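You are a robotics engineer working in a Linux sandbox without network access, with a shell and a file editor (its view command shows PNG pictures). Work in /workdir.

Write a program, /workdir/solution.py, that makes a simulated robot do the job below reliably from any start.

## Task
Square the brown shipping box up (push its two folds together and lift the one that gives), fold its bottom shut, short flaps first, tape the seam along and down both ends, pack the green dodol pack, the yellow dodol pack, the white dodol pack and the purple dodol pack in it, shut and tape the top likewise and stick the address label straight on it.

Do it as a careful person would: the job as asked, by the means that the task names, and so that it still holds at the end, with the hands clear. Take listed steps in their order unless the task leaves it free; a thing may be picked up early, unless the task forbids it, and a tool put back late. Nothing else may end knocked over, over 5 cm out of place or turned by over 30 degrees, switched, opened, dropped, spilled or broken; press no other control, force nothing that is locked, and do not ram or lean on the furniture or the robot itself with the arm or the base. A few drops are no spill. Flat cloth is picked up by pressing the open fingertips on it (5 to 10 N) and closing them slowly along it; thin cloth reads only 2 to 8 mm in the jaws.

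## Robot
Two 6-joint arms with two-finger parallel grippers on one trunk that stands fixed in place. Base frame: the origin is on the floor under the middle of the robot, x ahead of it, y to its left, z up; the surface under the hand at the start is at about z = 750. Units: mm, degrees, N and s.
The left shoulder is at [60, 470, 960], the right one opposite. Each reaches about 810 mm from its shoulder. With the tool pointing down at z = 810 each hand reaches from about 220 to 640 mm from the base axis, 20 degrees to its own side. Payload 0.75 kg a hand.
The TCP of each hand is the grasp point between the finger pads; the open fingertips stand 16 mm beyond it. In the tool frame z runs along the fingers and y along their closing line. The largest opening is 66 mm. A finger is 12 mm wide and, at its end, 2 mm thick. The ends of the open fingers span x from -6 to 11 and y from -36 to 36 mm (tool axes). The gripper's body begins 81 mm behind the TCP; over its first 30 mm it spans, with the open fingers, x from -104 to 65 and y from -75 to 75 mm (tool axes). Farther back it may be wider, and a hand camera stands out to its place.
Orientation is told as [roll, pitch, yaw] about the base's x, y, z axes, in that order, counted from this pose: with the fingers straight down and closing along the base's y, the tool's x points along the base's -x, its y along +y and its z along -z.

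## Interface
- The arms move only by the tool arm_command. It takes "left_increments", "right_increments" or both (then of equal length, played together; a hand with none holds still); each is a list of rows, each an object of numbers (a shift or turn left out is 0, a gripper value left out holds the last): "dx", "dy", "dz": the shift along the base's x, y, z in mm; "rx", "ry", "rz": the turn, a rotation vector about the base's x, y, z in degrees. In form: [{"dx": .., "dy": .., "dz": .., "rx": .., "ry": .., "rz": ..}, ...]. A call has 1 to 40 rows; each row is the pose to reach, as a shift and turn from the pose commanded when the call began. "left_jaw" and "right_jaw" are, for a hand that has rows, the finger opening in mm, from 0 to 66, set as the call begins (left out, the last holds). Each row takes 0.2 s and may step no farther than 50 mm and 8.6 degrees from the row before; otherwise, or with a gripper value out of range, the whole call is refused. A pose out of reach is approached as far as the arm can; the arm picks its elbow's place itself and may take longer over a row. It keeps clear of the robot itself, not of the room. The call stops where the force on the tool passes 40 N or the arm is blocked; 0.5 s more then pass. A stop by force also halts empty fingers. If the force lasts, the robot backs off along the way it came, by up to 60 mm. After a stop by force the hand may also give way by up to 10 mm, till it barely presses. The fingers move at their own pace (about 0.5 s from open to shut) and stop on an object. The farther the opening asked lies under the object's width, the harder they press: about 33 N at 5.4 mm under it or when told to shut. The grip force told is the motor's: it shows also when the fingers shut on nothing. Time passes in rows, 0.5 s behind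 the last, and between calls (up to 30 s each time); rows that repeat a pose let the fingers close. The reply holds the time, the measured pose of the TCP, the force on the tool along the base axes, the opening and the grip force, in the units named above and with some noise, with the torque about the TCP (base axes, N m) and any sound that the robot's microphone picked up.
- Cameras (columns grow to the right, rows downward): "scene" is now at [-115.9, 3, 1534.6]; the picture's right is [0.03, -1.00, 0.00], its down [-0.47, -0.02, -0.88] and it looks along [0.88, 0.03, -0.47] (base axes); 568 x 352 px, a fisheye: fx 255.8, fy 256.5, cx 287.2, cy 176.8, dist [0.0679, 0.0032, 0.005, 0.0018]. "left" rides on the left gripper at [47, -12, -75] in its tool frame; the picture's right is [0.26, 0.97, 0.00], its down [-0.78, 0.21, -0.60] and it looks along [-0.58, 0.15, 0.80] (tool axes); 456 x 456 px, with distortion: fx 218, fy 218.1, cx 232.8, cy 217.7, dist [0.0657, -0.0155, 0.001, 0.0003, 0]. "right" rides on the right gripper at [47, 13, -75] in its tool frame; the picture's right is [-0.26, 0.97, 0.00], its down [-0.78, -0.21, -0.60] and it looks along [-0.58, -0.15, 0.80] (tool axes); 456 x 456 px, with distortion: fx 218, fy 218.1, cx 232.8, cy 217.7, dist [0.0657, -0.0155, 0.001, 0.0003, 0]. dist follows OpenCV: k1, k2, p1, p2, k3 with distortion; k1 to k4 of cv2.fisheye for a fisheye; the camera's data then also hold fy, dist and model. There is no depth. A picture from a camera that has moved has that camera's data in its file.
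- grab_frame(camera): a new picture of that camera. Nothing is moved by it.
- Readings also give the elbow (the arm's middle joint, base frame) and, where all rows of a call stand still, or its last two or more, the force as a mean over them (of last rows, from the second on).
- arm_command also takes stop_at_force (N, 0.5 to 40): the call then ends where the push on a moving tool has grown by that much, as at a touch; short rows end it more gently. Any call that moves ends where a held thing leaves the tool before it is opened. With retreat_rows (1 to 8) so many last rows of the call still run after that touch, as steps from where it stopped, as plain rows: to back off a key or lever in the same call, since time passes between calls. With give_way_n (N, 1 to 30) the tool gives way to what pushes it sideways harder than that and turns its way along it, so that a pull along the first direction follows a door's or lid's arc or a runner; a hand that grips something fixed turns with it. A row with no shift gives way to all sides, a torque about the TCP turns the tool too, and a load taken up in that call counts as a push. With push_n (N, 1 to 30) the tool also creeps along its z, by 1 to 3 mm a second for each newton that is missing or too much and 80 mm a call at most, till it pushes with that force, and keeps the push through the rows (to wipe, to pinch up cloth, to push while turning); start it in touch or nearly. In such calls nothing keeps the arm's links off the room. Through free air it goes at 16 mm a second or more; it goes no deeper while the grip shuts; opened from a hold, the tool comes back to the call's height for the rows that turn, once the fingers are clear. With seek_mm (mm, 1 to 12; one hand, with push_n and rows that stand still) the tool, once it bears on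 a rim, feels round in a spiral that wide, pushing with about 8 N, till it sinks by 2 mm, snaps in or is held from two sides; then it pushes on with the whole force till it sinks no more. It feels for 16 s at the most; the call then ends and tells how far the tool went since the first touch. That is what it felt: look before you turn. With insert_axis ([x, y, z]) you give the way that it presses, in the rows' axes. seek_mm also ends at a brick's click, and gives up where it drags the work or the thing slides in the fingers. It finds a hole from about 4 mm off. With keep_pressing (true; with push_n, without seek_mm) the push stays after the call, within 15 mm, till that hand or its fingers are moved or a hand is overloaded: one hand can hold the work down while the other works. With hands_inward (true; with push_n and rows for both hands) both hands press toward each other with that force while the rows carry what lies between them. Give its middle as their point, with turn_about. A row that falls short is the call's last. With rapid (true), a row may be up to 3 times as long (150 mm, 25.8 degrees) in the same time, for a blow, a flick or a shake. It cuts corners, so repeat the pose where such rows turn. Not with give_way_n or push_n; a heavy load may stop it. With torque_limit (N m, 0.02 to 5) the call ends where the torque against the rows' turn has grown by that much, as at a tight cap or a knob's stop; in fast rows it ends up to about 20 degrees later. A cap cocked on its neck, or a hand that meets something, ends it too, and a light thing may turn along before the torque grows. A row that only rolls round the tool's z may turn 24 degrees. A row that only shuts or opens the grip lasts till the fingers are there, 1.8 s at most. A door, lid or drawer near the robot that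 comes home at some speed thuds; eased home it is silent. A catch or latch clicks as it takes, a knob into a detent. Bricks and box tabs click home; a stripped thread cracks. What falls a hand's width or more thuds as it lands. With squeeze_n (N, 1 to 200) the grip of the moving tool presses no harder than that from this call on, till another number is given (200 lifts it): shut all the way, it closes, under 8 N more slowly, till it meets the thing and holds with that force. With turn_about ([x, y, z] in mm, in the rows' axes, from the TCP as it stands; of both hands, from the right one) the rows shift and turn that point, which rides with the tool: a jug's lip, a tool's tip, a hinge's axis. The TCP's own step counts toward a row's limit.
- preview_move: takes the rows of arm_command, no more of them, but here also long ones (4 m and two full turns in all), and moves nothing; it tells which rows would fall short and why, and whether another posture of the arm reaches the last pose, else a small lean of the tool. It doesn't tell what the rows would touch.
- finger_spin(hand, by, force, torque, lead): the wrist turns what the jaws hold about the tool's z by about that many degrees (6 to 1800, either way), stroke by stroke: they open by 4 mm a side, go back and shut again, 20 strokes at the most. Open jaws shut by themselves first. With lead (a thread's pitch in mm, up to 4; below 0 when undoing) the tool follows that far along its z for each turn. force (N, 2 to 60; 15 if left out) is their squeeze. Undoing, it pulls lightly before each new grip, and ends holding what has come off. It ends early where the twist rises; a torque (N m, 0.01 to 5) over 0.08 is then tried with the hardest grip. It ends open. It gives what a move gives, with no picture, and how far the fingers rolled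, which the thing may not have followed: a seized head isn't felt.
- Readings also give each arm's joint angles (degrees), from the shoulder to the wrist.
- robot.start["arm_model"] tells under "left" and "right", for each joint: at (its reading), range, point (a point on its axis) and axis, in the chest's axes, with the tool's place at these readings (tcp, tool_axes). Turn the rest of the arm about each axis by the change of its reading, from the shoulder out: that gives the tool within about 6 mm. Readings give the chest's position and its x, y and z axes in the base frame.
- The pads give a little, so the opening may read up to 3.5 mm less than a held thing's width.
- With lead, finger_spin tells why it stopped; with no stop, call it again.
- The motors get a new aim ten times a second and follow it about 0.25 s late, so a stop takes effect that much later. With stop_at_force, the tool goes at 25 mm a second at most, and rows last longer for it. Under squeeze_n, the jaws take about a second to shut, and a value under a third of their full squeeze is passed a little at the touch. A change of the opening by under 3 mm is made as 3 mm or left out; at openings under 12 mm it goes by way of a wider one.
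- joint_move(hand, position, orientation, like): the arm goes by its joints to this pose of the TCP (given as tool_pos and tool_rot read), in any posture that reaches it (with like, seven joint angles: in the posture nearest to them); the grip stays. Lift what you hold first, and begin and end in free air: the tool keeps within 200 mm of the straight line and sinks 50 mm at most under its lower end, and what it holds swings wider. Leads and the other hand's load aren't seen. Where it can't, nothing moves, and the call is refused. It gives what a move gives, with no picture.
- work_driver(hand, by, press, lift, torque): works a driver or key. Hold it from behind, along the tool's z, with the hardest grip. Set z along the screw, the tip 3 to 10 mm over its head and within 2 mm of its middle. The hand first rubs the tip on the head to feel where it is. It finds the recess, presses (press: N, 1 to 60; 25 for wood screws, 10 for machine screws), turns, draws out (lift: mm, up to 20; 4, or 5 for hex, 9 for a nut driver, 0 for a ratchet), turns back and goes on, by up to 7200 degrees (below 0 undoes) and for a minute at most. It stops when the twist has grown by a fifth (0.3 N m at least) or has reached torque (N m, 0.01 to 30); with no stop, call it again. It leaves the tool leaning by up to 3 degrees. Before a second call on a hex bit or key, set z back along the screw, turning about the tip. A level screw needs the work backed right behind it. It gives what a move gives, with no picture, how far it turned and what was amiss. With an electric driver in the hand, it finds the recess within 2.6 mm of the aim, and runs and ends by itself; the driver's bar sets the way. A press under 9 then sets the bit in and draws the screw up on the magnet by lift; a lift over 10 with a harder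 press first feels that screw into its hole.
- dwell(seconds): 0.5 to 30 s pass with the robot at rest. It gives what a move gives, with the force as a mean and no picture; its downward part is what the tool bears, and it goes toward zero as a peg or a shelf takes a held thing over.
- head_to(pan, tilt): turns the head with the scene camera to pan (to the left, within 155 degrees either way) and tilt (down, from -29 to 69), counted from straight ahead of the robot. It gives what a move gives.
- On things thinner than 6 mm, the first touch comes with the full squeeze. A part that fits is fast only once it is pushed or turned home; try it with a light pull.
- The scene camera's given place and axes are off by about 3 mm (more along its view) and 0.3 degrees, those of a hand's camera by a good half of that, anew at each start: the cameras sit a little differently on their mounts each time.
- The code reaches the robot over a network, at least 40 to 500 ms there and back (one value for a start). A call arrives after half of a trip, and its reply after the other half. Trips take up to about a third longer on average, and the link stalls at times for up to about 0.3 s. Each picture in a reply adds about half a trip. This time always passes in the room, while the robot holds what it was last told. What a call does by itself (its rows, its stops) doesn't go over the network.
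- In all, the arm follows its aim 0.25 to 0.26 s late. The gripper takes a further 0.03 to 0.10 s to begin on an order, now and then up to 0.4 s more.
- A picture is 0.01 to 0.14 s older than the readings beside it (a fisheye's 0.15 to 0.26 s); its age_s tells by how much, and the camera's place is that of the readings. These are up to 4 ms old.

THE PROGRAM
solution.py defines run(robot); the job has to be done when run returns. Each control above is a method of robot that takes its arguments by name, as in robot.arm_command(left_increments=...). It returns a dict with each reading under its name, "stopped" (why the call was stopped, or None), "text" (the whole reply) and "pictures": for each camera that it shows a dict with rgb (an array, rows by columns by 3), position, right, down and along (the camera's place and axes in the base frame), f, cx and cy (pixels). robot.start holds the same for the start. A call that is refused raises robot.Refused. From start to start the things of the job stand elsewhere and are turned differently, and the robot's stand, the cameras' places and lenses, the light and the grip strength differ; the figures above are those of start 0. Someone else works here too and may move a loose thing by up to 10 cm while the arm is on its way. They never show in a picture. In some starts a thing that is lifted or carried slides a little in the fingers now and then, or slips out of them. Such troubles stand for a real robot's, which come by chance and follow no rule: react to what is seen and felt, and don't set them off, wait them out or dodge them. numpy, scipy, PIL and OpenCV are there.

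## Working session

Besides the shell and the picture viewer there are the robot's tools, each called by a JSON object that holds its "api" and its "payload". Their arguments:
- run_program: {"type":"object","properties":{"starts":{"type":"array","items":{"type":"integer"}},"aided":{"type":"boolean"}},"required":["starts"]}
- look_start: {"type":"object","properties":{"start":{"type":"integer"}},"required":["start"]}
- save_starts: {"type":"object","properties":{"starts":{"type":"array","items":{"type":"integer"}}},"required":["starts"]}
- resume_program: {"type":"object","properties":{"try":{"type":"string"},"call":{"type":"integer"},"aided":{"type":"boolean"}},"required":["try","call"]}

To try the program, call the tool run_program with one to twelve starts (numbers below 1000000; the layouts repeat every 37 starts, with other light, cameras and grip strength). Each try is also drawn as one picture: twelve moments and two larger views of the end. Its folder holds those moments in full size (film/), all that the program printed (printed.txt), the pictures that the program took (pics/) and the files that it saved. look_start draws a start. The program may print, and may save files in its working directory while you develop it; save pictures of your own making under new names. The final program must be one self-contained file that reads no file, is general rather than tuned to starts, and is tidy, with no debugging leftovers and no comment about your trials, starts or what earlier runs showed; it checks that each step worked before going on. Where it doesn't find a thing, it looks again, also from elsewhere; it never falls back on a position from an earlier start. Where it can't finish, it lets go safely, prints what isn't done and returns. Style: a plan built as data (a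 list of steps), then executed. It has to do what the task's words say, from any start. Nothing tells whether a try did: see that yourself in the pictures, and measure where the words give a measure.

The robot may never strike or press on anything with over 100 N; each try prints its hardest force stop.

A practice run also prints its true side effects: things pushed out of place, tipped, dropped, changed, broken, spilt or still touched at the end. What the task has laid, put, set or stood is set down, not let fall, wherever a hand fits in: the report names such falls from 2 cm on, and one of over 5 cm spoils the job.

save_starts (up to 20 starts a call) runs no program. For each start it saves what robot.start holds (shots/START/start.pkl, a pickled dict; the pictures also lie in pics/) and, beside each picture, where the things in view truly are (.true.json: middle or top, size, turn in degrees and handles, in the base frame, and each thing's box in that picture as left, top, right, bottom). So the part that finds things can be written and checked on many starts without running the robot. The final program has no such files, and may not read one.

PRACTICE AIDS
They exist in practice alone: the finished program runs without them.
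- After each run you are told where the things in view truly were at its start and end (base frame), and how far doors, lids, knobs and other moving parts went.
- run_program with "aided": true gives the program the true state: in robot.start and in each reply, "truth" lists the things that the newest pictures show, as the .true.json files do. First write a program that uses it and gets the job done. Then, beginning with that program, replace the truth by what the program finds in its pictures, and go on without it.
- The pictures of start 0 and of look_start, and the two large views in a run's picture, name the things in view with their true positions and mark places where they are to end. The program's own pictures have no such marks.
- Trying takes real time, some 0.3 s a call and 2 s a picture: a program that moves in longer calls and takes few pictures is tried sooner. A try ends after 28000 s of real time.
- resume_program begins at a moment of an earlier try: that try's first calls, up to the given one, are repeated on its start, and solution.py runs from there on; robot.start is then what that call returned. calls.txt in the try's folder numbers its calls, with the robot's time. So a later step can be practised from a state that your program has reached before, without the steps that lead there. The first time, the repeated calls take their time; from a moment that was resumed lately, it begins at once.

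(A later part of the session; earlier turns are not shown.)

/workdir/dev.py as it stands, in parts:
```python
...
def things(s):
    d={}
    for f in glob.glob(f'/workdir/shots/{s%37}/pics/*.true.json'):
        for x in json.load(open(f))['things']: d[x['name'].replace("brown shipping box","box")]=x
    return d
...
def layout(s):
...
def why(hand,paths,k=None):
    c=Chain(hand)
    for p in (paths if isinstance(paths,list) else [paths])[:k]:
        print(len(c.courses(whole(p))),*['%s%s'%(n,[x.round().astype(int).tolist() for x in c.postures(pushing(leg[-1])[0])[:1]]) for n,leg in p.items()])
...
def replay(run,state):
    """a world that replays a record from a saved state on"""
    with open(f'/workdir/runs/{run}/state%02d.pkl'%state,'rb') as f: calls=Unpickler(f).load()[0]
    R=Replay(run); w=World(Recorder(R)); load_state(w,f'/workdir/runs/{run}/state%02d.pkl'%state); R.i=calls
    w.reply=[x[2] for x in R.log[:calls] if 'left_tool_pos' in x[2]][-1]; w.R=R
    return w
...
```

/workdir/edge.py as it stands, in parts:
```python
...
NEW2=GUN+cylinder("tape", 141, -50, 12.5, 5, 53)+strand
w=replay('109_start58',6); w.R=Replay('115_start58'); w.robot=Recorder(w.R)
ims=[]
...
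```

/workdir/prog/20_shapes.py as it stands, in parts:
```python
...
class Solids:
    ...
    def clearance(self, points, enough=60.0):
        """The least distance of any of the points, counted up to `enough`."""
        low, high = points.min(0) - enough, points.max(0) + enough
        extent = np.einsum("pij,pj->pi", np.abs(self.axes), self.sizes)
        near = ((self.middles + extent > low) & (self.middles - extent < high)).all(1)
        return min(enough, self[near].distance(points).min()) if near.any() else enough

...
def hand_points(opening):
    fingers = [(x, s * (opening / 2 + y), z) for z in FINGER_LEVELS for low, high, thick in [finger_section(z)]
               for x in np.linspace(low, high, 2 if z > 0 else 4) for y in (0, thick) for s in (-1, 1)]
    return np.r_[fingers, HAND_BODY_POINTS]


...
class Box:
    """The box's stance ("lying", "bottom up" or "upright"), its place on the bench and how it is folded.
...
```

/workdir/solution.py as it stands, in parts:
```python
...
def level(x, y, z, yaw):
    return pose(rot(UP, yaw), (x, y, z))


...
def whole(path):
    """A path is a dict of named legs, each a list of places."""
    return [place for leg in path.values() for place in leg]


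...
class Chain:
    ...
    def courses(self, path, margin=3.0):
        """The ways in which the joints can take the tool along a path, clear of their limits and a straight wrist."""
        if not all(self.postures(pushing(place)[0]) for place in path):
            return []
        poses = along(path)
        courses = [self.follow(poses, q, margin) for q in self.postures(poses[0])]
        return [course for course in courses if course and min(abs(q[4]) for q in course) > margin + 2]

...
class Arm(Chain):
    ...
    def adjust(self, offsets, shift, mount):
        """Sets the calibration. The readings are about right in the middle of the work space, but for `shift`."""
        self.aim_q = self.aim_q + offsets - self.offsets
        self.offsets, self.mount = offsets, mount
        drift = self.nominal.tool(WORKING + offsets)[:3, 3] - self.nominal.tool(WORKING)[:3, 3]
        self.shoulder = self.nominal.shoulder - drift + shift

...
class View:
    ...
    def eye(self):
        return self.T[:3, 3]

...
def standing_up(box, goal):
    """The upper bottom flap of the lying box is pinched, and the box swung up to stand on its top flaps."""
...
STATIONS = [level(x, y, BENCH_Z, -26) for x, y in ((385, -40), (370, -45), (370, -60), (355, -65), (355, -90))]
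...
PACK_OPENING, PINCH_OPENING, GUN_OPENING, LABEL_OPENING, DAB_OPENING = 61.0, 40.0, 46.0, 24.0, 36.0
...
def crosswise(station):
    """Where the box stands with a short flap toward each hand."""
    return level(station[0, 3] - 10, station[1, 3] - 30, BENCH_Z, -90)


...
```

{"api": "run_program", "payload": {"starts": [61,62,63,64,65,66,67,68,69,70,71,72], "aided": false}}

```text
start 61: the program ran to its end; ended at 1474 s after 495 calls; force stops 0; side effects: none; picture: runs/117_start61/film.png
truly, at the start (base frame, mm): green dodol pack middle [362.0, 138.0, 768.0], turned -24.0 degrees; brown shipping box inside top [491.0, -153.0, 833.0], turned -118.0 degrees; yellow dodol pack middle [360.0, 10.0, 768.0], turned 2.0 degrees; white dodol pack middle [501.0, 146.0, 768.0], turned 48.0 degrees; purple dodol pack middle [501.0, 27.0, 768.0], turned -145.0 degrees; address label middle [662.0, 115.0, 825.0], turned -83.0 degrees; brown shipping box back bottom flap middle [374.0, -272.0, 761.0], turned to 0.0 degrees (shut 90.0, open 0.0); brown shipping box front bottom flap middle [450.0, -131.0, 752.0], turned to 0.0 degrees (shut 90.0, open 0.0); brown shipping box left bottom flap middle [468.0, -106.0, 758.0], turned to 0.0 degrees (shut 90.0, open 0.0); label feeder middle [700.0, 120.0, 787.0], turned -83.0 degrees; brown shipping box back wall middle [452.0, -314.0, 761.0], turned to 178.0 degrees (shut 90.0, open 0.0); brown shipping box left wall middle [543.0, -147.0, 758.0], turned to 2.0 degrees (shut 90.0, open 0.0)
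truly, at the end (base frame, mm): brown shipping box middle [414.0, 31.0, 800.0], turned -25.0 degrees; address label middle [394.0, -10.0, 850.0], turned -114.0 degrees; red tape gun middle [516.0, -569.0, 779.0], turned 28.0 degrees
truly, parts that move: brown shipping box back bottom flap turns from 90 (shut) to 0 (open) degrees: 0 at the start, -5.1 to 90.3 on the way, 90 at the end; brown shipping box front bottom flap turns from 90 (shut) to 0 (open) degrees: 0 at the start, -2.5 to 90.3 on the way, 90 at the end; brown shipping box left bottom flap turns from 90 (shut) to 0 (open) degrees: 0 at the start, 0 to 146.1 on the way, 89.7 at the end; brown shipping box back wall turns from 90 (shut) to 0 (open) degrees: 178 at the start, 45 to 178 on the way, 91.2 at the end; brown shipping box left wall turns from 90 (shut) to 0 (open) degrees: 2 at the start, 2 to 135 on the way, 88.8 at the end; brown shipping box left top flap turns from 90 (shut) to 0 (open) degrees: 0 at the start, 0 to 99.6 on the way, 90 at the end; brown shipping box front top flap turns from 90 (shut) to 0 (open) degrees: 0 at the start, -34.8 to 90.7 on the way, 90.3 at the end; brown shipping box right bottom flap turns from 90 (shut) to 0 (open) degrees: -0 at the start, -0 to 147.2 on the way, 89.7 at the end
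The box is packed, taped and labelled.

start 62: the program ran to its end; ended at 1820 s after 552 calls; force stops 0; side effects: none; picture: runs/117_start62/film.png
truly, at the start (base frame, mm): brown shipping box middle [385.0, -179.0, 752.0], turned -81.0 degrees; green dodol pack middle [383.0, 102.0, 768.0], turned -10.0 degrees; brown shipping box inside top [343.0, -186.0, 833.0], turned -81.0 degrees; yellow dodol pack middle [394.0, 25.0, 768.0], turned -3.0 degrees; white dodol pack middle [496.0, 133.0, 768.0], turned 28.0 degrees; purple dodol pack middle [510.0, 23.0, 768.0], turned 18.0 degrees; address label middle [639.0, 90.0, 825.0], turned -104.0 degrees; brown shipping box left wall middle [380.0, -150.0, 758.0], turned to 2.0 degrees (shut 90.0, open 0.0); brown shipping box left bottom flap middle [296.0, -163.0, 758.0], turned to 0.0 degrees (shut 90.0, open 0.0); brown shipping box left top flap middle [464.0, -136.0, 758.0], turned to 0.0 degrees (shut 90.0, open 0.0); brown shipping box front bottom flap middle [297.0, -194.0, 752.0], turned to 0.0 degrees (shut 90.0, open 0.0); brown shipping box front top flap middle [473.0, -165.0, 752.0], turned to 0.0 degrees (shut 90.0, open 0.0); brown shipping box back wall middle [411.0, -337.0, 761.0], turned to 178.0 degrees (shut 90.0, open 0.0); brown shipping box back bottom flap middle [323.0, -351.0, 761.0], turned to 0.0 degrees (shut 90.0, open 0.0); brown shipping box back top flap middle [498.0, -323.0, 761.0], turned to 0.0 degrees (shut 90.0, open 0.0); label feeder middle [676.0, 81.0, 787.0], turned -104.0 degrees
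truly, at the end (base frame, mm): brown shipping box middle [411.0, 35.0, 800.0], turned -25.0 degrees; address label middle [391.0, -8.0, 850.0], turned -114.0 degrees
truly, parts that move: brown shipping box left wall turns from 90 (shut) to 0 (open) degrees: 2 at the start, 2 to 135 on the way, 87.6 at the end; brown shipping box left bottom flap turns from 90 (shut) to 0 (open) degrees: 0 at the start, 0 to 148.2 on the way, 89.7 at the end; brown shipping box left top flap turns from 90 (shut) to 0 (open) degrees: 0 at the start, 0 to 99.9 on the way, 90 at the end; brown shipping box front bottom flap turns from 90 (shut) to 0 (open) degrees: 0 at the start, -5.1 to 90.3 on the way, 90 at the end; brown shipping box front top flap turns from 90 (shut) to 0 (open) degrees: 0 at the start, -32.8 to 90.3 on the way, 90.3 at the end; brown shipping box back wall turns from 90 (shut) to 0 (open) degrees: 178 at the start, 45 to 178 on the way, 92.4 at the end; brown shipping box back bottom flap turns from 90 (shut) to 0 (open) degrees: 0 at the start, -5.4 to 90.3 on the way, 90 at the end; brown shipping box back top flap turns from 90 (shut) to 0 (open) degrees: 0 at the start, -35.4 to 90.3 on the way, 90.2 at the end
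Trying to put the packs aside: a move was stopped: stopped in row 6 (left hand): the held thing left the tool; the commanded pose is now the measured one.
The box is packed, taped and labelled.

start 63: the program ran to its end; ended at 1628 s after 558 calls; force stops 0; side effects: none; picture: runs/117_start63/film.png
truly, at the start (base frame, mm): brown shipping box middle [440.0, -98.0, 752.0], turned -90.0 degrees; green dodol pack middle [346.0, 207.0, 768.0], turned -170.0 degrees; brown shipping box inside top [398.0, -98.0, 833.0], turned -90.0 degrees; yellow dodol pack middle [330.0, 98.0, 768.0], turned 0.0 degrees; white dodol pack middle [467.0, 196.0, 768.0], turned -100.0 degrees; purple dodol pack middle [448.0, 98.0, 768.0], turned 6.0 degrees; address label middle [563.0, 157.0, 825.0], turned -90.0 degrees; brown shipping box left bottom flap middle [355.0, -67.0, 758.0], turned to 0.0 degrees (shut 90.0, open 0.0); brown shipping box front bottom flap middle [351.0, -98.0, 752.0], turned to 0.0 degrees (shut 90.0, open 0.0); brown shipping box left wall middle [440.0, -67.0, 758.0], turned to 2.0 degrees (shut 90.0, open 0.0); label feeder middle [601.0, 158.0, 787.0], turned -90.0 degrees; brown shipping box back bottom flap middle [351.0, -257.0, 761.0], turned to 0.0 degrees (shut 90.0, open 0.0); brown shipping box left top flap middle [525.0, -67.0, 758.0], turned to 0.0 degrees (shut 90.0, open 0.0); brown shipping box front top flap middle [529.0, -98.0, 752.0], turned to 0.0 degrees (shut 90.0, open 0.0); brown shipping box back wall middle [440.0, -257.0, 761.0], turned to 178.0 degrees (shut 90.0, open 0.0); brown shipping box back top flap middle [529.0, -257.0, 761.0], turned to 0.0 degrees (shut 90.0, open 0.0)
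truly, at the end (base frame, mm): brown shipping box middle [415.0, 33.0, 800.0], turned -25.0 degrees; address label middle [398.0, -8.0, 850.0], turned -115.0 degrees; red tape gun middle [462.0, -502.0, 779.0], turned 11.0 degrees
truly, parts that move: brown shipping box left bottom flap turns from 90 (shut) to 0 (open) degrees: 0 at the start, 0 to 146.1 on the way, 89.7 at the end; brown shipping box front bottom flap turns from 90 (shut) to 0 (open) degrees: 0 at the start, -2.4 to 90.3 on the way, 90 at the end; brown shipping box left wall turns from 90 (shut) to 0 (open) degrees: 2 at the start, 2 to 135 on the way, 88.4 at the end; brown shipping box back bottom flap turns from 90 (shut) to 0 (open) degrees: 0 at the start, -2 to 90.3 on the way, 90 at the end; brown shipping box left top flap turns from 90 (shut) to 0 (open) degrees: 0 at the start, 0 to 98.9 on the way, 90 at the end; brown shipping box front top flap turns from 90 (shut) to 0 (open) degrees: 0 at the start, -32.8 to 90.6 on the way, 90.3 at the end; brown shipping box back wall turns from 90 (shut) to 0 (open) degrees: 178 at the start, 45 to 178 on the way, 91.6 at the end; brown shipping box back top flap turns from 90 (shut) to 0 (open) degrees: 0 at the start, -35.2 to 90.3 on the way, 90.2 at the end
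Trying to put the packs aside: a move was stopped: stopped in row 6 (left hand): the held thing left the tool; the commanded pose is now the measured one.
Trying to shut and tape the bottom: a move was stopped: stopped in row 7 (right hand): the held thing left the tool; the commanded pose is now the measured one.
The box is packed, taped and labelled.

start 64: the program ran to its end; ended at 1504 s after 505 calls; force stops 0; side effects: none; picture: runs/117_start64/film.png
truly, at the start (base frame, mm): brown shipping box middle [511.0, -105.0, 752.0], turned -97.0 degrees; green dodol pack middle [311.0, 158.0, 768.0], turned 111.0 degrees; brown shipping box inside top [469.0, -100.0, 833.0], turned -97.0 degrees; yellow dodol pack middle [311.0, 19.0, 768.0], turned 91.0 degrees; white dodol pack middle [522.0, 179.0, 768.0], turned -76.0 degrees; purple dodol pack middle [407.0, 101.0, 768.0], turned 106.0 degrees; address label middle [616.0, 136.0, 825.0], turned -86.0 degrees; brown shipping box front bottom flap middle [423.0, -94.0, 752.0], turned to 0.0 degrees (shut 90.0, open 0.0); brown shipping box left bottom flap middle [430.0, -65.0, 758.0], turned to 0.0 degrees (shut 90.0, open 0.0); brown shipping box back bottom flap middle [405.0, -253.0, 761.0], turned to 0.0 degrees (shut 90.0, open 0.0); brown shipping box left wall middle [515.0, -75.0, 758.0], turned to 2.0 degrees (shut 90.0, open 0.0); brown shipping box back wall middle [493.0, -263.0, 761.0], turned to 178.0 degrees (shut 90.0, open 0.0); brown shipping box left top flap middle [599.0, -84.0, 758.0], turned to 0.0 degrees (shut 90.0, open 0.0); brown shipping box front top flap middle [599.0, -115.0, 752.0], turned to 0.0 degrees (shut 90.0, open 0.0); brown shipping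 box back top flap middle [581.0, -274.0, 761.0], turned to 0.0 degrees (shut 90.0, open 0.0); label feeder middle [654.0, 139.0, 787.0], turned -86.0 degrees
truly, at the end (base frame, mm): brown shipping box middle [420.0, 33.0, 800.0], turned -26.0 degrees; address label middle [403.0, -7.0, 851.0], turned -115.0 degrees; red tape gun middle [543.0, -528.0, 779.0], turned 28.0 degrees
truly, parts that move: brown shipping box front bottom flap turns from 90 (shut) to 0 (open) degrees: 0 at the start, -2.2 to 90.3 on the way, 90 at the end; brown shipping box left bottom flap turns from 90 (shut) to 0 (open) degrees: 0 at the start, 0 to 146.4 on the way, 89.7 at the end; brown shipping box back bottom flap turns from 90 (shut) to 0 (open) degrees: 0 at the start, -2 to 90.3 on the way, 90 at the end; brown shipping box left wall turns from 90 (shut) to 0 (open) degrees: 2 at the start, 2 to 135 on the way, 89.1 at the end; brown shipping box back wall turns from 90 (shut) to 0 (open) degrees: 178 at the start, 45 to 178 on the way, 90.9 at the end; brown shipping box left top flap turns from 90 (shut) to 0 (open) degrees: 0 at the start, 0 to 99.8 on the way, 90 at the end; brown shipping box front top flap turns from 90 (shut) to 0 (open) degrees: 0 at the start, -30.5 to 90.7 on the way, 90.2 at the end; brown shipping box back top flap turns from 90 (shut) to 0 (open) degrees: 0 at the start, -35 to 90.3 on the way, 90.2 at the end
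The box is packed, taped and labelled.

start 65: the program ran to its end; ended at 1470 s after 503 calls; force stops 0; side effects: none; picture: runs/117_start65/film.png
truly, at the start (base frame, mm): green dodol pack middle [353.0, 175.0, 768.0], turned -177.0 degrees; brown shipping box inside top [476.0, -127.0, 833.0], turned -91.0 degrees; yellow dodol pack middle [422.0, 90.0, 768.0], turned 150.0 degrees; white dodol pack middle [474.0, 210.0, 768.0], turned -112.0 degrees; purple dodol pack middle [524.0, 91.0, 768.0], turned -108.0 degrees; address label middle [676.0, 116.0, 825.0], turned -76.0 degrees; brown shipping box left bottom flap middle [434.0, -97.0, 758.0], turned to 0.0 degrees (shut 90.0, open 0.0); brown shipping box front bottom flap middle [430.0, -127.0, 752.0], turned to 0.0 degrees (shut 90.0, open 0.0); brown shipping box left wall middle [519.0, -98.0, 758.0], turned to 2.0 degrees (shut 90.0, open 0.0); brown shipping box back bottom flap middle [427.0, -287.0, 761.0], turned to 0.0 degrees (shut 90.0, open 0.0); brown shipping box back wall middle [516.0, -288.0, 761.0], turned to 178.0 degrees (shut 90.0, open 0.0); brown shipping box left top flap middle [604.0, -99.0, 758.0], turned to 0.0 degrees (shut 90.0, open 0.0)
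truly, at the end (base frame, mm): brown shipping box middle [422.0, 38.0, 800.0], turned -25.0 degrees; address label middle [406.0, -2.0, 850.0], turned -116.0 degrees; red tape gun middle [489.0, -494.0, 779.0], turned 12.0 degrees
truly, parts that move: brown shipping box left bottom flap turns from 90 (shut) to 0 (open) degrees: 0 at the start, 0 to 145.9 on the way, 89.7 at the end; brown shipping box front bottom flap turns from 90 (shut) to 0 (open) degrees: 0 at the start, -2.5 to 90.3 on the way, 90 at the end; brown shipping box left wall turns from 90 (shut) to 0 (open) degrees: 2 at the start, 2 to 135 on the way, 88 at the end; brown shipping box back bottom flap turns from 90 (shut) to 0 (open) degrees: 0 at the start, -2.1 to 90.3 on the way, 90 at the end; brown shipping box back wall turns from 90 (shut) to 0 (open) degrees: 178 at the start, 45 to 178 on the way, 92 at the end; brown shipping box left top flap turns from 90 (shut) to 0 (open) degrees: 0 at the start, 0 to 99.8 on the way, 90 at the end; brown shipping box front top flap turns from 90 (shut) to 0 (open) degrees: 0 at the start, -32.6 to 90.6 on the way, 90.3 at the end; brown shipping box back top flap turns from 90 (shut) to 0 (open) degrees: 0 at the start, -35.9 to 90.3 on the way, 90.2 at the end
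The box is packed, taped and labelled.

start 66: the program ran to its end; ended at 1594 s after 501 calls; force stops 0; side effects: none; picture: runs/117_start66/film.png
truly, at the start (base frame, mm): brown shipping box middle [490.0, -48.0, 752.0], turned -90.0 degrees; green dodol pack middle [380.0, 242.0, 768.0], turned -3.0 degrees; brown shipping box inside top [448.0, -48.0, 833.0], turned -90.0 degrees; yellow dodol pack middle [352.0, 141.0, 768.0], turned 110.0 degrees; white dodol pack middle [515.0, 196.0, 768.0], turned 37.0 degrees; purple dodol pack middle [565.0, 101.0, 768.0], turned -180.0 degrees; address label middle [613.0, 207.0, 825.0], turned -90.0 degrees; brown shipping box left bottom flap middle [405.0, -17.0, 758.0], turned to 0.0 degrees (shut 90.0, open 0.0); brown shipping box front bottom flap middle [401.0, -48.0, 752.0], turned to 0.0 degrees (shut 90.0, open 0.0); brown shipping box left wall middle [490.0, -17.0, 758.0], turned to 2.0 degrees (shut 90.0, open 0.0); brown shipping box back bottom flap middle [401.0, -207.0, 761.0], turned to 0.0 degrees (shut 90.0, open 0.0); brown shipping box back wall middle [490.0, -207.0, 761.0], turned to 178.0 degrees (shut 90.0, open 0.0); brown shipping box left top flap middle [575.0, -17.0, 758.0], turned to 0.0 degrees (shut 90.0, open 0.0); brown shipping box front top flap middle [579.0, -48.0, 752.0], turned to 0.0 degrees (shut 90.0, open 0.0); brown shipping box back top flap middle [579.0, -207.0, 761.0], turned to 0.0 degrees (shut 90.0, open 0.0); label feeder middle [651.0, 208.0, 787.0], turned -90.0 degrees
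truly, at the end (base frame, mm): brown shipping box middle [416.0, 34.0, 800.0], turned -25.0 degrees; address label middle [399.0, -7.0, 850.0], turned -115.0 degrees; red tape gun middle [509.0, -450.0, 779.0], turned 9.0 degrees; dodol bar middle [372.0, -722.0, 769.0], turned -90.0 degrees
truly, parts that move: brown shipping box left bottom flap turns from 90 (shut) to 0 (open) degrees: 0 at the start, 0 to 146 on the way, 89.7 at the end; brown shipping box front bottom flap turns from 90 (shut) to 0 (open) degrees: 0 at the start, -2.4 to 90.3 on the way, 90 at the end; brown shipping box left wall turns from 90 (shut) to 0 (open) degrees: 2 at the start, 2 to 135 on the way, 89 at the end; brown shipping box back bottom flap turns from 90 (shut) to 0 (open) degrees: 0 at the start, -2 to 90.3 on the way, 90 at the end; brown shipping box back wall turns from 90 (shut) to 0 (open) degrees: 178 at the start, 45 to 178 on the way, 91 at the end; brown shipping box left top flap turns from 90 (shut) to 0 (open) degrees: 0 at the start, 0 to 99.5 on the way, 90 at the end; brown shipping box front top flap turns from 90 (shut) to 0 (open) degrees: 0 at the start, -33.2 to 90.7 on the way, 90.3 at the end; brown shipping box back top flap turns from 90 (shut) to 0 (open) degrees: 0 at the start, -35.3 to 90.3 on the way, 90.2 at the end
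The box is packed, taped and labelled.

start 67: the program ran to its end; ended at 663 s after 208 calls; force stops 0; side effects: order soursop is still touched; order ginger is still touched; order coconut is still touched; order yam is still touched; picture: runs/117_start67/film.png
truly, at the start (base frame, mm): brown shipping box middle [416.0, -146.0, 752.0], turned -65.0 degrees; green dodol pack middle [291.0, 175.0, 768.0], turned -92.0 degrees; brown shipping box inside top [378.0, -164.0, 833.0], turned -65.0 degrees; yellow dodol pack middle [306.0, 61.0, 768.0], turned 36.0 degrees; white dodol pack middle [495.0, 168.0, 768.0], turned -12.0 degrees; purple dodol pack middle [407.0, 102.0, 768.0], turned -87.0 degrees; address label middle [622.0, 124.0, 825.0], turned -70.0 degrees; brown shipping box left bottom flap middle [327.0, -155.0, 758.0], turned to 0.0 degrees (shut 90.0, open 0.0); brown shipping box left wall middle [403.0, -119.0, 758.0], turned to 2.0 degrees (shut 90.0, open 0.0); brown shipping box front bottom flap middle [336.0, -184.0, 752.0], turned to 0.0 degrees (shut 90.0, open 0.0); brown shipping box left top flap middle [480.0, -82.0, 758.0], turned to 0.0 degrees (shut 90.0, open 0.0); brown shipping box front top flap middle [497.0, -108.0, 752.0], turned to 0.0 degrees (shut 90.0, open 0.0); brown shipping box back bottom flap middle [404.0, -328.0, 761.0], turned to 0.0 degrees (shut 90.0, open 0.0); brown shipping box back wall middle [485.0, -290.0, 761.0], turned to 178.0 degrees (shut 90.0, open 0.0); brown shipping box back top flap middle [565.0, -252.0, 761.0], turned to 0.0 degrees (shut 90.0, open 0.0); label feeder middle [658.0, 137.0, 787.0], turned -70.0 degrees
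truly, at the end (base frame, mm): brown shipping box middle [433.0, -193.0, 752.0], turned -74.0 degrees; green dodol pack middle [58.0, 82.0, 851.0], turned -89.0 degrees; yellow dodol pack middle [-41.0, 82.0, 851.0], turned -90.0 degrees; white dodol pack middle [58.0, 214.0, 851.0], turned -91.0 degrees; purple dodol pack middle [-41.0, 212.0, 851.0], turned -90.0 degrees; address label middle [622.0, 124.0, 825.0], turned -70.0 degrees; brown shipping box right bottom flap middle [381.0, -320.0, 833.0], turned to -0.1 degrees (shut 90.0, open 0.0); brown shipping box back bottom flap middle [346.0, -209.0, 915.0], turned to 0.1 degrees (shut 90.0, open 0.0); brown shipping box right wall middle [462.0, -297.0, 834.0], turned to 92.9 degrees (shut 90.0, open 0.0); brown shipping box back wall middle [431.0, -185.0, 915.0], turned to 87.1 degrees (shut 90.0, open 0.0); red tape gun middle [544.0, -533.0, 779.0], turned -2.0 degrees
truly, parts that move: brown shipping box left bottom flap turns from 90 (shut) to 0 (open) degrees: 0 at the start, 0 to 0 on the way, 0 at the end; brown shipping box left wall turns from 90 (shut) to 0 (open) degrees: 2 at the start, 2 to 135 on the way, 92.9 at the end; brown shipping box front bottom flap turns from 90 (shut) to 0 (open) degrees: 0 at the start, 0 to 0.4 on the way, 0.2 at the end; brown shipping box left top flap turns from 90 (shut) to 0 (open) degrees: 0 at the start, 0 to 0 on the way, -0 at the end; brown shipping box front top flap turns from 90 (shut) to 0 (open) degrees: 0 at the start, 0 to 0.7 on the way, 0.4 at the end; brown shipping box back bottom flap turns from 90 (shut) to 0 (open) degrees: 0 at the start, 0 to 0.1 on the way, 0.1 at the end; brown shipping box back wall turns from 90 (shut) to 0 (open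) degrees: 178 at the start, 45 to 178 on the way, 87.1 at the end; brown shipping box back top flap turns from 90 (shut) to 0 (open) degrees: 0 at the start, 0 to 0 on the way, 0 at the end
Trying to stand the box bottom up: the right hand has no room or no reach at the box.
Trying to stand the box bottom up: the right hand has no room or no reach at the box.
Trying to stand the box bottom up: the right hand has no room or no reach at the box.
Trying to stand the box bottom up: the right hand has no room or no reach at the box.
Trying to stand the box bottom up: the right hand has no room or no reach at the box.
Trying to stand the box bottom up: the right hand has no room or no reach at the box.
Trying to stand the box bottom up: the right hand has no room or no reach at the box.
Trying to stand the box bottom up: the right hand has no room or no reach at the box.
Not done: stand the box bottom up; fold the bottom's short flaps; shut and tape the bottom; turn the box over; open the top wide; pack the green pack; pack the yellow pack; pack the white pack; pack the purple pack; shut and tape the top; lay the label on the lid; press the label down

start 68: the program ran to its end; ended at 1566 s after 541 calls; force stops 1, the hardest at 48 N; side effects: none; picture: runs/117_start68/film.png
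truly, at the start (base frame, mm): green dodol pack middle [361.0, 147.0, 768.0], turned -7.0 degrees; brown shipping box inside top [494.0, -170.0, 833.0], turned -109.0 degrees; yellow dodol pack middle [347.0, 41.0, 768.0], turned 72.0 degrees; white dodol pack middle [483.0, 145.0, 768.0], turned -9.0 degrees; purple dodol pack middle [465.0, 30.0, 768.0], turned 134.0 degrees; address label middle [639.0, 77.0, 825.0], turned -125.0 degrees; brown shipping box left bottom flap middle [464.0, -127.0, 758.0], turned to 0.0 degrees (shut 90.0, open 0.0); brown shipping box front bottom flap middle [450.0, -154.0, 752.0], turned to 0.0 degrees (shut 90.0, open 0.0); brown shipping box back bottom flap middle [397.0, -305.0, 761.0], turned to 0.0 degrees (shut 90.0, open 0.0); brown shipping box left wall middle [544.0, -155.0, 758.0], turned to 2.0 degrees (shut 90.0, open 0.0); brown shipping box back wall middle [481.0, -335.0, 761.0], turned to 178.0 degrees (shut 90.0, open 0.0); brown shipping box left top flap middle [624.0, -183.0, 758.0], turned to 0.0 degrees (shut 90.0, open 0.0); brown shipping box front top flap middle [618.0, -213.0, 752.0], turned to 0.0 degrees (shut 90.0, open 0.0); label feeder middle [671.0, 55.0, 787.0], turned -125.0 degrees; brown shipping box back top flap middle [565.0, -364.0, 761.0], turned to 0.0 degrees (shut 90.0, open 0.0)
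truly, at the end (base frame, mm): brown shipping box middle [415.0, 38.0, 800.0], turned -25.0 degrees; address label middle [394.0, -4.0, 850.0], turned -114.0 degrees
truly, parts that move: brown shipping box left bottom flap turns from 90 (shut) to 0 (open) degrees: 0 at the start, 0 to 145.5 on the way, 89.7 at the end; brown shipping box front bottom flap turns from 90 (shut) to 0 (open) degrees: 0 at the start, -2.2 to 90.3 on the way, 90 at the end; brown shipping box back bottom flap turns from 90 (shut) to 0 (open) degrees: 0 at the start, -5.2 to 90.3 on the way, 90 at the end; brown shipping box left wall turns from 90 (shut) to 0 (open) degrees: 2 at the start, 2 to 135 on the way, 88.2 at the end; brown shipping box back wall turns from 90 (shut) to 0 (open) degrees: 178 at the start, 45 to 178 on the way, 91.8 at the end; brown shipping box left top flap turns from 90 (shut) to 0 (open) degrees: 0 at the start, 0 to 99.7 on the way, 90 at the end; brown shipping box front top flap turns from 90 (shut) to 0 (open) degrees: 0 at the start, -32.4 to 90.6 on the way, 90.3 at the end; brown shipping box back top flap turns from 90 (shut) to 0 (open) degrees: 0 at the start, -36.5 to 90.3 on the way, 90.2 at the end
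Trying to square the box up: a move was stopped: stopped in row 11 (right hand): the force on the tool passed its limit at 48 N (the readings are from after the stop); the commanded pose is now the measured one.
The box is packed, taped and labelled.

start 69: the program ran to its end; ended at 1570 s after 521 calls; force stops 0; side effects: none; picture: runs/117_start69/film.png
truly, at the start (base frame, mm): brown shipping box middle [448.0, -7.0, 752.0], turned -87.0 degrees; green dodol pack middle [330.0, 243.0, 768.0], turned -3.0 degrees; brown shipping box inside top [406.0, -9.0, 833.0], turned -87.0 degrees; yellow dodol pack middle [312.0, 155.0, 768.0], turned 156.0 degrees; white dodol pack middle [458.0, 264.0, 768.0], turned -138.0 degrees; purple dodol pack middle [448.0, 148.0, 768.0], turned 6.0 degrees; address label middle [563.0, 208.0, 825.0], turned -90.0 degrees; brown shipping box left bottom flap middle [362.0, 19.0, 758.0], turned to 0.0 degrees (shut 90.0, open 0.0); brown shipping box front bottom flap middle [359.0, -11.0, 752.0], turned to 0.0 degrees (shut 90.0, open 0.0); brown shipping box left wall middle [446.0, 23.0, 758.0], turned to 2.0 degrees (shut 90.0, open 0.0); brown shipping box back bottom flap middle [367.0, -171.0, 761.0], turned to 0.0 degrees (shut 90.0, open 0.0); brown shipping box back wall middle [456.0, -166.0, 761.0], turned to 178.0 degrees (shut 90.0, open 0.0); brown shipping box left top flap middle [531.0, 28.0, 758.0], turned to 0.0 degrees (shut 90.0, open 0.0); brown shipping box front top flap middle [537.0, -2.0, 752.0], turned to 0.0 degrees (shut 90.0, open 0.0); brown shipping box back top flap middle [544.0, -162.0, 761.0], turned to 0.0 degrees (shut 90.0, open 0.0); label feeder middle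 [601.0, 208.0, 787.0], turned -90.0 degrees
truly, at the end (base frame, mm): brown shipping box middle [414.0, 36.0, 800.0], turned -25.0 degrees; address label middle [393.0, -6.0, 850.0], turned -114.0 degrees; red tape gun middle [463.0, -448.0, 779.0], turned 13.0 degrees
truly, parts that move: brown shipping box left bottom flap turns from 90 (shut) to 0 (open) degrees: 0 at the start, 0 to 145.8 on the way, 89.7 at the end; brown shipping box front bottom flap turns from 90 (shut) to 0 (open) degrees: 0 at the start, -2.4 to 90.3 on the way, 90 at the end; brown shipping box left wall turns from 90 (shut) to 0 (open) degrees: 2 at the start, 2 to 135 on the way, 88.6 at the end; brown shipping box back bottom flap turns from 90 (shut) to 0 (open) degrees: 0 at the start, -5 to 90.3 on the way, 90 at the end; brown shipping box back wall turns from 90 (shut) to 0 (open) degrees: 178 at the start, 45 to 178 on the way, 91.4 at the end; brown shipping box left top flap turns from 90 (shut) to 0 (open) degrees: 0 at the start, 0 to 99.7 on the way, 90 at the end; brown shipping box front top flap turns from 90 (shut) to 0 (open) degrees: 0 at the start, -32.7 to 90.7 on the way, 90.3 at the end; brown shipping box back top flap turns from 90 (shut) to 0 (open) degrees: 0 at the start, -38 to 90.3 on the way, 90.2 at the end
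Trying to put the packs aside: a move was stopped: stopped in row 6 (left hand): the held thing left the tool; the commanded pose is now the measured one.
The box is packed, taped and labelled.

start 70: the program ran to its end; ended at 1546 s after 507 calls; force stops 0; side effects: none; picture: runs/117_start70/film.png
truly, at the start (base frame, mm): green dodol pack middle [310.0, 156.0, 768.0], turned 29.0 degrees; brown shipping box inside top [437.0, -100.0, 833.0], turned -111.0 degrees; yellow dodol pack middle [273.0, 23.0, 768.0], turned 105.0 degrees; white dodol pack middle [449.0, 206.0, 768.0], turned 4.0 degrees; purple dodol pack middle [458.0, 121.0, 768.0], turned 16.0 degrees; address label middle [599.0, 127.0, 825.0], turned -90.0 degrees; brown shipping box front bottom flap middle [394.0, -83.0, 752.0], turned to 0.0 degrees (shut 90.0, open 0.0); brown shipping box left bottom flap middle [408.0, -56.0, 758.0], turned to 0.0 degrees (shut 90.0, open 0.0); brown shipping box back bottom flap middle [336.0, -232.0, 761.0], turned to 0.0 degrees (shut 90.0, open 0.0); brown shipping box left wall middle [488.0, -87.0, 758.0], turned to 2.0 degrees (shut 90.0, open 0.0); brown shipping box back wall middle [419.0, -264.0, 761.0], turned to 178.0 degrees (shut 90.0, open 0.0); brown shipping box left top flap middle [567.0, -118.0, 758.0], turned to 0.0 degrees (shut 90.0, open 0.0); brown shipping box front top flap middle [560.0, -147.0, 752.0], turned to 0.0 degrees (shut 90.0, open 0.0); brown shipping box back top flap middle [502.0, -296.0, 761.0], turned to 0.0 degrees (shut 90.0, open 0.0); label feeder middle [637.0, 127.0, 787.0], turned -90.0 degrees
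truly, at the end (base frame, mm): brown shipping box middle [411.0, 35.0, 800.0], turned -25.0 degrees; address label middle [391.0, -9.0, 850.0], turned -115.0 degrees; red tape gun middle [490.0, -539.0, 779.0], turned 18.0 degrees
truly, parts that move: brown shipping box front bottom flap turns from 90 (shut) to 0 (open) degrees: 0 at the start, -2.5 to 90.3 on the way, 90 at the end; brown shipping box left bottom flap turns from 90 (shut) to 0 (open) degrees: 0 at the start, 0 to 148.2 on the way, 89.7 at the end; brown shipping box back bottom flap turns from 90 (shut) to 0 (open) degrees: 0 at the start, -5.1 to 90.3 on the way, 90 at the end; brown shipping box left wall turns from 90 (shut) to 0 (open) degrees: 2 at the start, 2 to 135 on the way, 88.5 at the end; brown shipping box back wall turns from 90 (shut) to 0 (open) degrees: 178 at the start, 45 to 178 on the way, 91.5 at the end; brown shipping box left top flap turns from 90 (shut) to 0 (open) degrees: 0 at the start, 0 to 99.4 on the way, 90 at the end; brown shipping box front top flap turns from 90 (shut) to 0 (open) degrees: 0 at the start, -31.1 to 90.3 on the way, 90.3 at the end; brown shipping box back top flap turns from 90 (shut) to 0 (open) degrees: 0 at the start, -35 to 90.3 on the way, 90.2 at the end
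The box is packed, taped and labelled.

start 71: the program ran to its end; ended at 1556 s after 522 calls; force stops 1, the hardest at 40 N; side effects: none; picture: runs/117_start71/film.png
truly, at the start (base frame, mm): brown shipping box middle [427.0, -145.0, 752.0], turned -76.0 degrees; green dodol pack middle [325.0, 188.0, 768.0], turned 67.0 degrees; brown shipping box inside top [386.0, -155.0, 833.0], turned -76.0 degrees; yellow dodol pack middle [326.0, 76.0, 768.0], turned 53.0 degrees; white dodol pack middle [499.0, 176.0, 768.0], turned 2.0 degrees; purple dodol pack middle [457.0, 77.0, 768.0], turned 106.0 degrees; address label middle [619.0, 115.0, 825.0], turned -87.0 degrees; brown shipping box left bottom flap middle [338.0, -136.0, 758.0], turned to 0.0 degrees (shut 90.0, open 0.0); brown shipping box front bottom flap middle [341.0, -166.0, 752.0], turned to 0.0 degrees (shut 90.0, open 0.0); brown shipping box left wall middle [420.0, -116.0, 758.0], turned to 2.0 degrees (shut 90.0, open 0.0); label feeder middle [657.0, 116.0, 787.0], turned -87.0 degrees; brown shipping box left top flap middle [503.0, -95.0, 758.0], turned to 0.0 degrees (shut 90.0, open 0.0); brown shipping box front top flap middle [514.0, -124.0, 752.0], turned to 0.0 degrees (shut 90.0, open 0.0); brown shipping box back bottom flap middle [379.0, -321.0, 761.0], turned to 0.0 degrees (shut 90.0, open 0.0); brown shipping box back wall middle [465.0, -300.0, 761.0], turned to 178.0 degrees (shut 90.0, open 0.0)
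truly, at the end (base frame, mm): address label middle [395.0, -9.0, 850.0], turned -115.0 degrees; red tape gun middle [485.0, -471.0, 779.0], turned 7.0 degrees
truly, parts that move: brown shipping box left bottom flap turns from 90 (shut) to 0 (open) degrees: 0 at the start, 0 to 146 on the way, 89.7 at the end; brown shipping box front bottom flap turns from 90 (shut) to 0 (open) degrees: 0 at the start, -2.2 to 90.3 on the way, 90 at the end; brown shipping box left wall turns from 90 (shut) to 0 (open) degrees: 2 at the start, 2 to 135 on the way, 88 at the end; brown shipping box left top flap turns from 90 (shut) to 0 (open) degrees: 0 at the start, 0 to 99.8 on the way, 90 at the end; brown shipping box front top flap turns from 90 (shut) to 0 (open) degrees: 0 at the start, -34.3 to 90.5 on the way, 90.3 at the end; brown shipping box back bottom flap turns from 90 (shut) to 0 (open) degrees: 0 at the start, -2 to 90.3 on the way, 90 at the end; brown shipping box back wall turns from 90 (shut) to 0 (open) degrees: 178 at the start, 45 to 178 on the way, 92 at the end; brown shipping box back top flap turns from 90 (shut) to 0 (open) degrees: 0 at the start, -35.5 to 90.3 on the way, 90.2 at the end
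Trying to square the box up: a move was stopped: stopped in row 1 (left hand): the force on the tool passed its limit at 40 N (the readings are from after the stop); the commanded pose is now the measured one.
The box is packed, taped and labelled.

start 72: the program ran to its end; ended at 1646 s after 516 calls; force stops 0; side effects: none; picture: runs/117_start72/film.png
truly, at the start (base frame, mm): brown shipping box middle [441.0, -54.0, 752.0], turned -81.0 degrees; green dodol pack middle [387.0, 253.0, 768.0], turned -12.0 degrees; brown shipping box inside top [399.0, -61.0, 833.0], turned -81.0 degrees; yellow dodol pack middle [352.0, 153.0, 768.0], turned 82.0 degrees; white dodol pack middle [552.0, 238.0, 768.0], turned 5.0 degrees; purple dodol pack middle [525.0, 136.0, 768.0], turned -114.0 degrees; address label middle [631.0, 127.0, 825.0], turned -110.0 degrees; brown shipping box left bottom flap middle [352.0, -37.0, 758.0], turned to 0.0 degrees (shut 90.0, open 0.0); brown shipping box front bottom flap middle [353.0, -68.0, 752.0], turned to 0.0 degrees (shut 90.0, open 0.0); brown shipping box left wall middle [436.0, -24.0, 758.0], turned to 2.0 degrees (shut 90.0, open 0.0); brown shipping box back bottom flap middle [378.0, -226.0, 761.0], turned to 0.0 degrees (shut 90.0, open 0.0); brown shipping box left top flap middle [520.0, -11.0, 758.0], turned to 0.0 degrees (shut 90.0, open 0.0); brown shipping box back wall middle [466.0, -212.0, 761.0], turned to 178.0 degrees (shut 90.0, open 0.0); brown shipping box front top flap middle [529.0, -40.0, 752.0], turned to 0.0 degrees (shut 90.0, open 0.0); brown shipping box back top flap middle [553.0, -198.0, 761.0], turned to 0.0 degrees (shut 90.0, open 0.0)
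truly, at the end (base frame, mm): brown shipping box middle [414.0, 41.0, 800.0], turned -24.0 degrees; address label middle [393.0, 0.0, 850.0], turned -114.0 degrees; red tape gun middle [499.0, -484.0, 779.0], turned 8.0 degrees
truly, parts that move: brown shipping box left bottom flap turns from 90 (shut) to 0 (open) degrees: 0 at the start, 0 to 147.2 on the way, 89.7 at the end; brown shipping box front bottom flap turns from 90 (shut) to 0 (open) degrees: 0 at the start, -2.3 to 90.3 on the way, 90 at the end; brown shipping box left wall turns from 90 (shut) to 0 (open) degrees: 2 at the start, 2 to 135 on the way, 88.1 at the end; brown shipping box back bottom flap turns from 90 (shut) to 0 (open) degrees: 0 at the start, -2 to 90.3 on the way, 90 at the end; brown shipping box left top flap turns from 90 (shut) to 0 (open) degrees: 0 at the start, 0 to 99.6 on the way, 89.9 at the end; brown shipping box back wall turns from 90 (shut) to 0 (open) degrees: 178 at the start, 45 to 178 on the way, 91.9 at the end; brown shipping box front top flap turns from 90 (shut) to 0 (open) degrees: 0 at the start, -33.3 to 90.6 on the way, 90.2 at the end; brown shipping box back top flap turns from 90 (shut) to 0 (open) degrees: 0 at the start, -33 to 90.3 on the way, 90.2 at the end
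Trying to measure the arms' errors: the left hand did not get to its place.
The box is packed, taped and labelled.
```

```bash
cd /workdir; cp solution.py old/final117.py; cat > su.py <<'E'
from dev import *
w=replay('109_start58',6); L=layout(30); a=w['right']
w.places={'gun':level(544,-533,750,-2),'feeder':L['feeder']}; a.adjust(np.zeros(6),np.zeros(3),np.eye(4))
goal=crosswise(STATIONS[0])
for dx,dy,dyaw,sq in ((0,0,0,92.9),(0,0,0,90),(-10,0,0,92.9),(10,0,0,92.9),(0,10,0,92.9),(0,-10,0,92.9),(0,0,3,92.9),(0,0,-3,92.9)):
    box=Box('lying',level(433+dx,-193+dy,750,-74+dyaw),sq); w.box=box
    ps=standing_up(box,goal); r=[]
    for p in ps:
        c=a.courses(whole(p)); r.append('%.0f'%max(a.clearance(x,hand_points(PINCH_OPENING),w.things('box')+w.bounds) for x in c) if c else '-')
    print(dx,dy,dyaw,sq,r)
box=Box('lying',level(433,-193,750,-74),92.9)
why('right',standing_up(box,goal))
E
python3 su.py; sed -n '/^def flat_from_truth/,/^def layout/p' dev.py; sed -n '/^class Box/,/^def /p' prog/20_shapes.py | head -70
```

```text
0 0 0 92.9 ['-', '-', '-', '-', '-', '-', '-', '-', '-', '-', '-', '-']
0 0 0 90 ['-', '-', '-', '-', '-', '-', '-', '-', '-', '-', '-', '-']
-10 0 0 92.9 ['-', '-', '-', '-', '-', '-', '-', '-', '-', '-', '-', '-']
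10 0 0 92.9 ['-', '-', '-', '-', '-', '-', '-', '-', '-', '-', '-', '-']
0 10 0 92.9 ['-', '-', '-', '-', '-', '-', '-', '-', '-', '-', '-', '-']
0 -10 0 92.9 ['-', '-', '-', '-', '-', '-', '-', '-', '-', '-', '-', '-']
0 0 3 92.9 ['-', '-', '-', '-', '-', '-', '-', '-', '-', '-', '-', '-']
0 0 -3 92.9 ['-', '22', '-', '-', '-', '-', '-', '40', '-', '-', '-', '-']
0 come[[59, 7, 167, -160, 74, -92]] grasp[[47, 22, 158, -173, 90, -90]] lift[[47, 12, 159, -173, 81, -91]] carry[[39, 33, 54, 19, 78, 128]] put[[39, 33, 60, 19, 73, 126]] leave[[39, 33, 48, 19, 84, 130]]
0 come[[59, 7, 167, -160, 74, 88]] grasp[[47, 22, 158, -173, 90, 90]] lift[[47, 12, 159, -173, 81, 89]] carry[[39, 33, 54, 19, 78, -52]] put[[39, 33, 60, 19, 73, -54]] leave[[39, 33, 48, 19, 84, -50]]
0 come[[75, 8, 162, -129, 74, -98]] grasp[[61, 22, 154, -145, 87, -92]] lift[[61, 13, 155, -144, 80, -97]] carry[[43, 45, 30, 7, 99, 135]] put[[43, 42, 41, 7, 91, 133]] leave[]
0 come[[75, 8, 162, -129, 74, 82]] grasp[[61, 22, 154, -145, 87, 88]] lift[[61, 13, 155, -144, 80, 83]] carry[[43, 45, 30, 7, 99, -45]] put[[43, 42, 41, 7, 91, -47]] leave[]
0 come[[42, 7, 168, 171, 74, -89]] grasp[[34, 22, 157, 163, 89, -90]] lift[[34, 12, 158, 163, 81, -87]] carry[[36, 28, 66, 30, 67, 119]] put[[36, 28, 71, 31, 63, 116]] leave[[36, 27, 61, 29, 71, 121]]
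0 come[[42, 7, 168, 171, 74, 91]] grasp[[34, 22, 157, 163, 89, 90]] lift[[34, 12, 158, 163, 81, 93]] carry[[36, 28, 66, 30, 67, -61]] put[[36, 28, 71, 31, 63, -64]] leave[[36, 27, 61, 29, 71, -59]]
0 come[[57, -9, 165, -158, 47, -95]] grasp[[46, 8, 158, -174, 67, -87]] lift[[46, -2, 158, -173, 57, -89]] carry[[39, 33, 54, 19, 78, 128]] put[[39, 33, 60, 19, 73, 126]] leave[[39, 33, 48, 19, 84, 130]]
0 come[[57, -9, 164, -158, 47, 85]] grasp[[46, 8, 158, -174, 67, 93]] lift[[46, -2, 158, -173, 57, 91]] carry[[39, 33, 54, 19, 78, -52]] put[[39, 33, 60, 19, 73, -54]] leave[[39, 33, 48, 19, 84, -50]]
0 come[[72, -6, 160, -123, 54, -112]] grasp[[60, 9, 155, -143, 67, -98]] lift[[60, 0, 154, -140, 60, -105]] carry[[43, 45, 30, 7, 99, 135]] put[[43, 42, 41, 7, 91, 133]] leave[]
0 come[[72, -6, 160, -123, 54, 68]] grasp[[60, 9, 155, -143, 67, 82]] lift[[60, 0, 154, -140, 60, 75]] carry[[43, 45, 30, 7, 99, -45]] put[[43, 42, 41, 7, 91, -47]] leave[]
0 come[[42, -9, 165, 168, 49, -79]] grasp[[33, 9, 158, 161, 69, -80]] lift[[33, 0, 157, 159, 60, -76]] carry[[36, 28, 66, 30, 67, 119]] put[[36, 28, 71, 31, 63, 116]] leave[[36, 27, 61, 29, 71, 121]]
0 come[[42, -9, 165, 168, 49, 101]] grasp[[33, 9, 158, 161, 69, 100]] lift[[33, 0, 157, 159, 60, 104]] carry[[36, 28, 66, 30, 67, -61]] put[[36, 28, 71, 31, 63, -64]] leave[[36, 27, 61, 29, 71, -59]]
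def flat_from_truth(t):
    """level pose of the middle of the flat box; x points from fold A to fold C"""
    yaw=t['box inside']['yaw']; R=rot(UP,yaw); P=[]
    S=box_solids(2,OPEN,OPEN)
    for w,n in enumerate(('front','right','back','left')):
        for i,k in ((w,'box %s wall'%n if w else 'box'),(4+w,'box %s bottom flap'%n),(8+w,'box %s top flap'%n)):
            if k in t: m=S.middles[i]; P.append(np.array(t[k]['centre'])-R@vec(-m[0],m[2],0))
    return level(*np.mean(P,0)[:2],750,yaw)
GUNS={0:(547,-539,17),2:(459,-599,10),6:(530,-559,-2),9:(546,-585,18),19:(512,-501,-8),28:(488,-488,12),32:(459,-448,10),36:(519,-615,11),26:(459,-498,10)}
def layout(s):
class Box:
    """The box's stance ("lying", "bottom up" or "upright"), its place on the bench and how it is folded.

    Lying, the x of its place runs from the left fold to the right one; standing, `flaps` are the upper ones.
    """

    def __init__(self, stance, place, square=90.0, flaps=OPEN):
        self.stance, self.place, self.square, self.flaps = stance, place, square, np.array(flaps, float)

    def but(self, **changes):
        return Box(**dict(vars(self), **changes))

    def bent(self, change):
        return self.but(square=self.square + change[0], flaps=self.flaps + change[1:])

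    def sprung(self, walls, angles):
        """The box with the flaps of these walls at any of these angles."""
        choices = [angles if wall in walls else [angle] for wall, angle in enumerate(self.flaps)]
        return [self.but(flaps=flaps) for flaps in itertools.product(*choices)]

    @property
    def looseness(self):
        """How far the walls and the upper flaps may have moved unseen."""
        walls = self.stance != "upright" and self.square > 5 and self.flaps.min() < 70
        return 0.01 + np.r_[5 * walls, 8 * (self.flaps < 70) * (self.stance != "lying")]

    @property
    def frame(self):
        """Its middle in the frame of its place."""
        if self.stance == "lying":
            return pose(np.column_stack([-X, UP, Y]), UP * (BOARD + WIDTH / 2 * sin(self.square)))
        return pose(None, UP * (HALF_HEIGHT[0] + (FLAP if self.stance == "bottom up" else 2)))

    @property
    def middle(self):
        return self.place @ self.frame

    @property
    def lid(self):
        """The middle of the upper face, once that is shut."""
        return raised(self.middle, HALF_HEIGHT[0] + BOARD)

    def body(self):
        return box_solids(self.square, SHUT if self.stance == "upright" else OPEN, self.flaps)

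    def shape(self):
        return self.body().at(self.frame)

    def solids(self):
        return self.body().at(self.middle)


# A pack, the feeder and the gun have their frames on the bench under their middles; x is along the long side of a
# pack, into the feeder from its label's side, and toward the gun's roller.
PACK_SIZE = vec(85, 48, 36)
PACK_TOP = block("", (-36, -18, 36), (36, 18, 36.1)).points(5)
ON_ITS_SIDE = pose(rot(X, 90), (0, PACK_SIZE[2] / 2, PACK_SIZE[1] / 2))
PACK_COLOURS = ("green", "yellow", "white", "purple")
FEEDER = block("slate", (-45, -60, 0), (60, 60, 73.7)) + block("steel", (-58, -50, 70), (-45, 50, 74.4))
LABEL = block("white", (-45, -30, -0.2), (45, 30, 0.2))
LABEL_POINTS = LABEL.grown(vec(-6, -6, 0)).points(8)
LABEL_ON_FEEDER = pose(None, (-37, 0, 75))
GUN = (cylinder("red", 35.5, 8, 36, 5, 55) + cylinder("tape", 35.5, 8, 54.5, 5, 53)
       + block("red", (-153, -28.8, 11), (-22, -7.2, 47)) + cylinder("black", 141, -50, 11, 4, 55)
       + block("steel", (-38, -38, 0), (130, 0, 3)) + block("steel", (85, -38, 0), (130, -22, 53)))
ROLLER, ROLL = vec(141, -50, 29), 1
UPSIDE_DOWN = pose(rot(Y, -4) @ rot(X, 172), 56 * UP)
GUN_UPSIDE_DOWN = (GUN + block("steel", (-38, 0, 0), (90, 25, 3))).at(UPSIDE_DOWN)
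# On its edge, the gun also shows the tape that runs from the roll round the roller.
STRAND = cylinder("tape", 141, -50, 12.5, 5, 53) + block("tape", (-112, -1, 5), (0, 0, 53)).at(level(150, -42, 0, -49))
```

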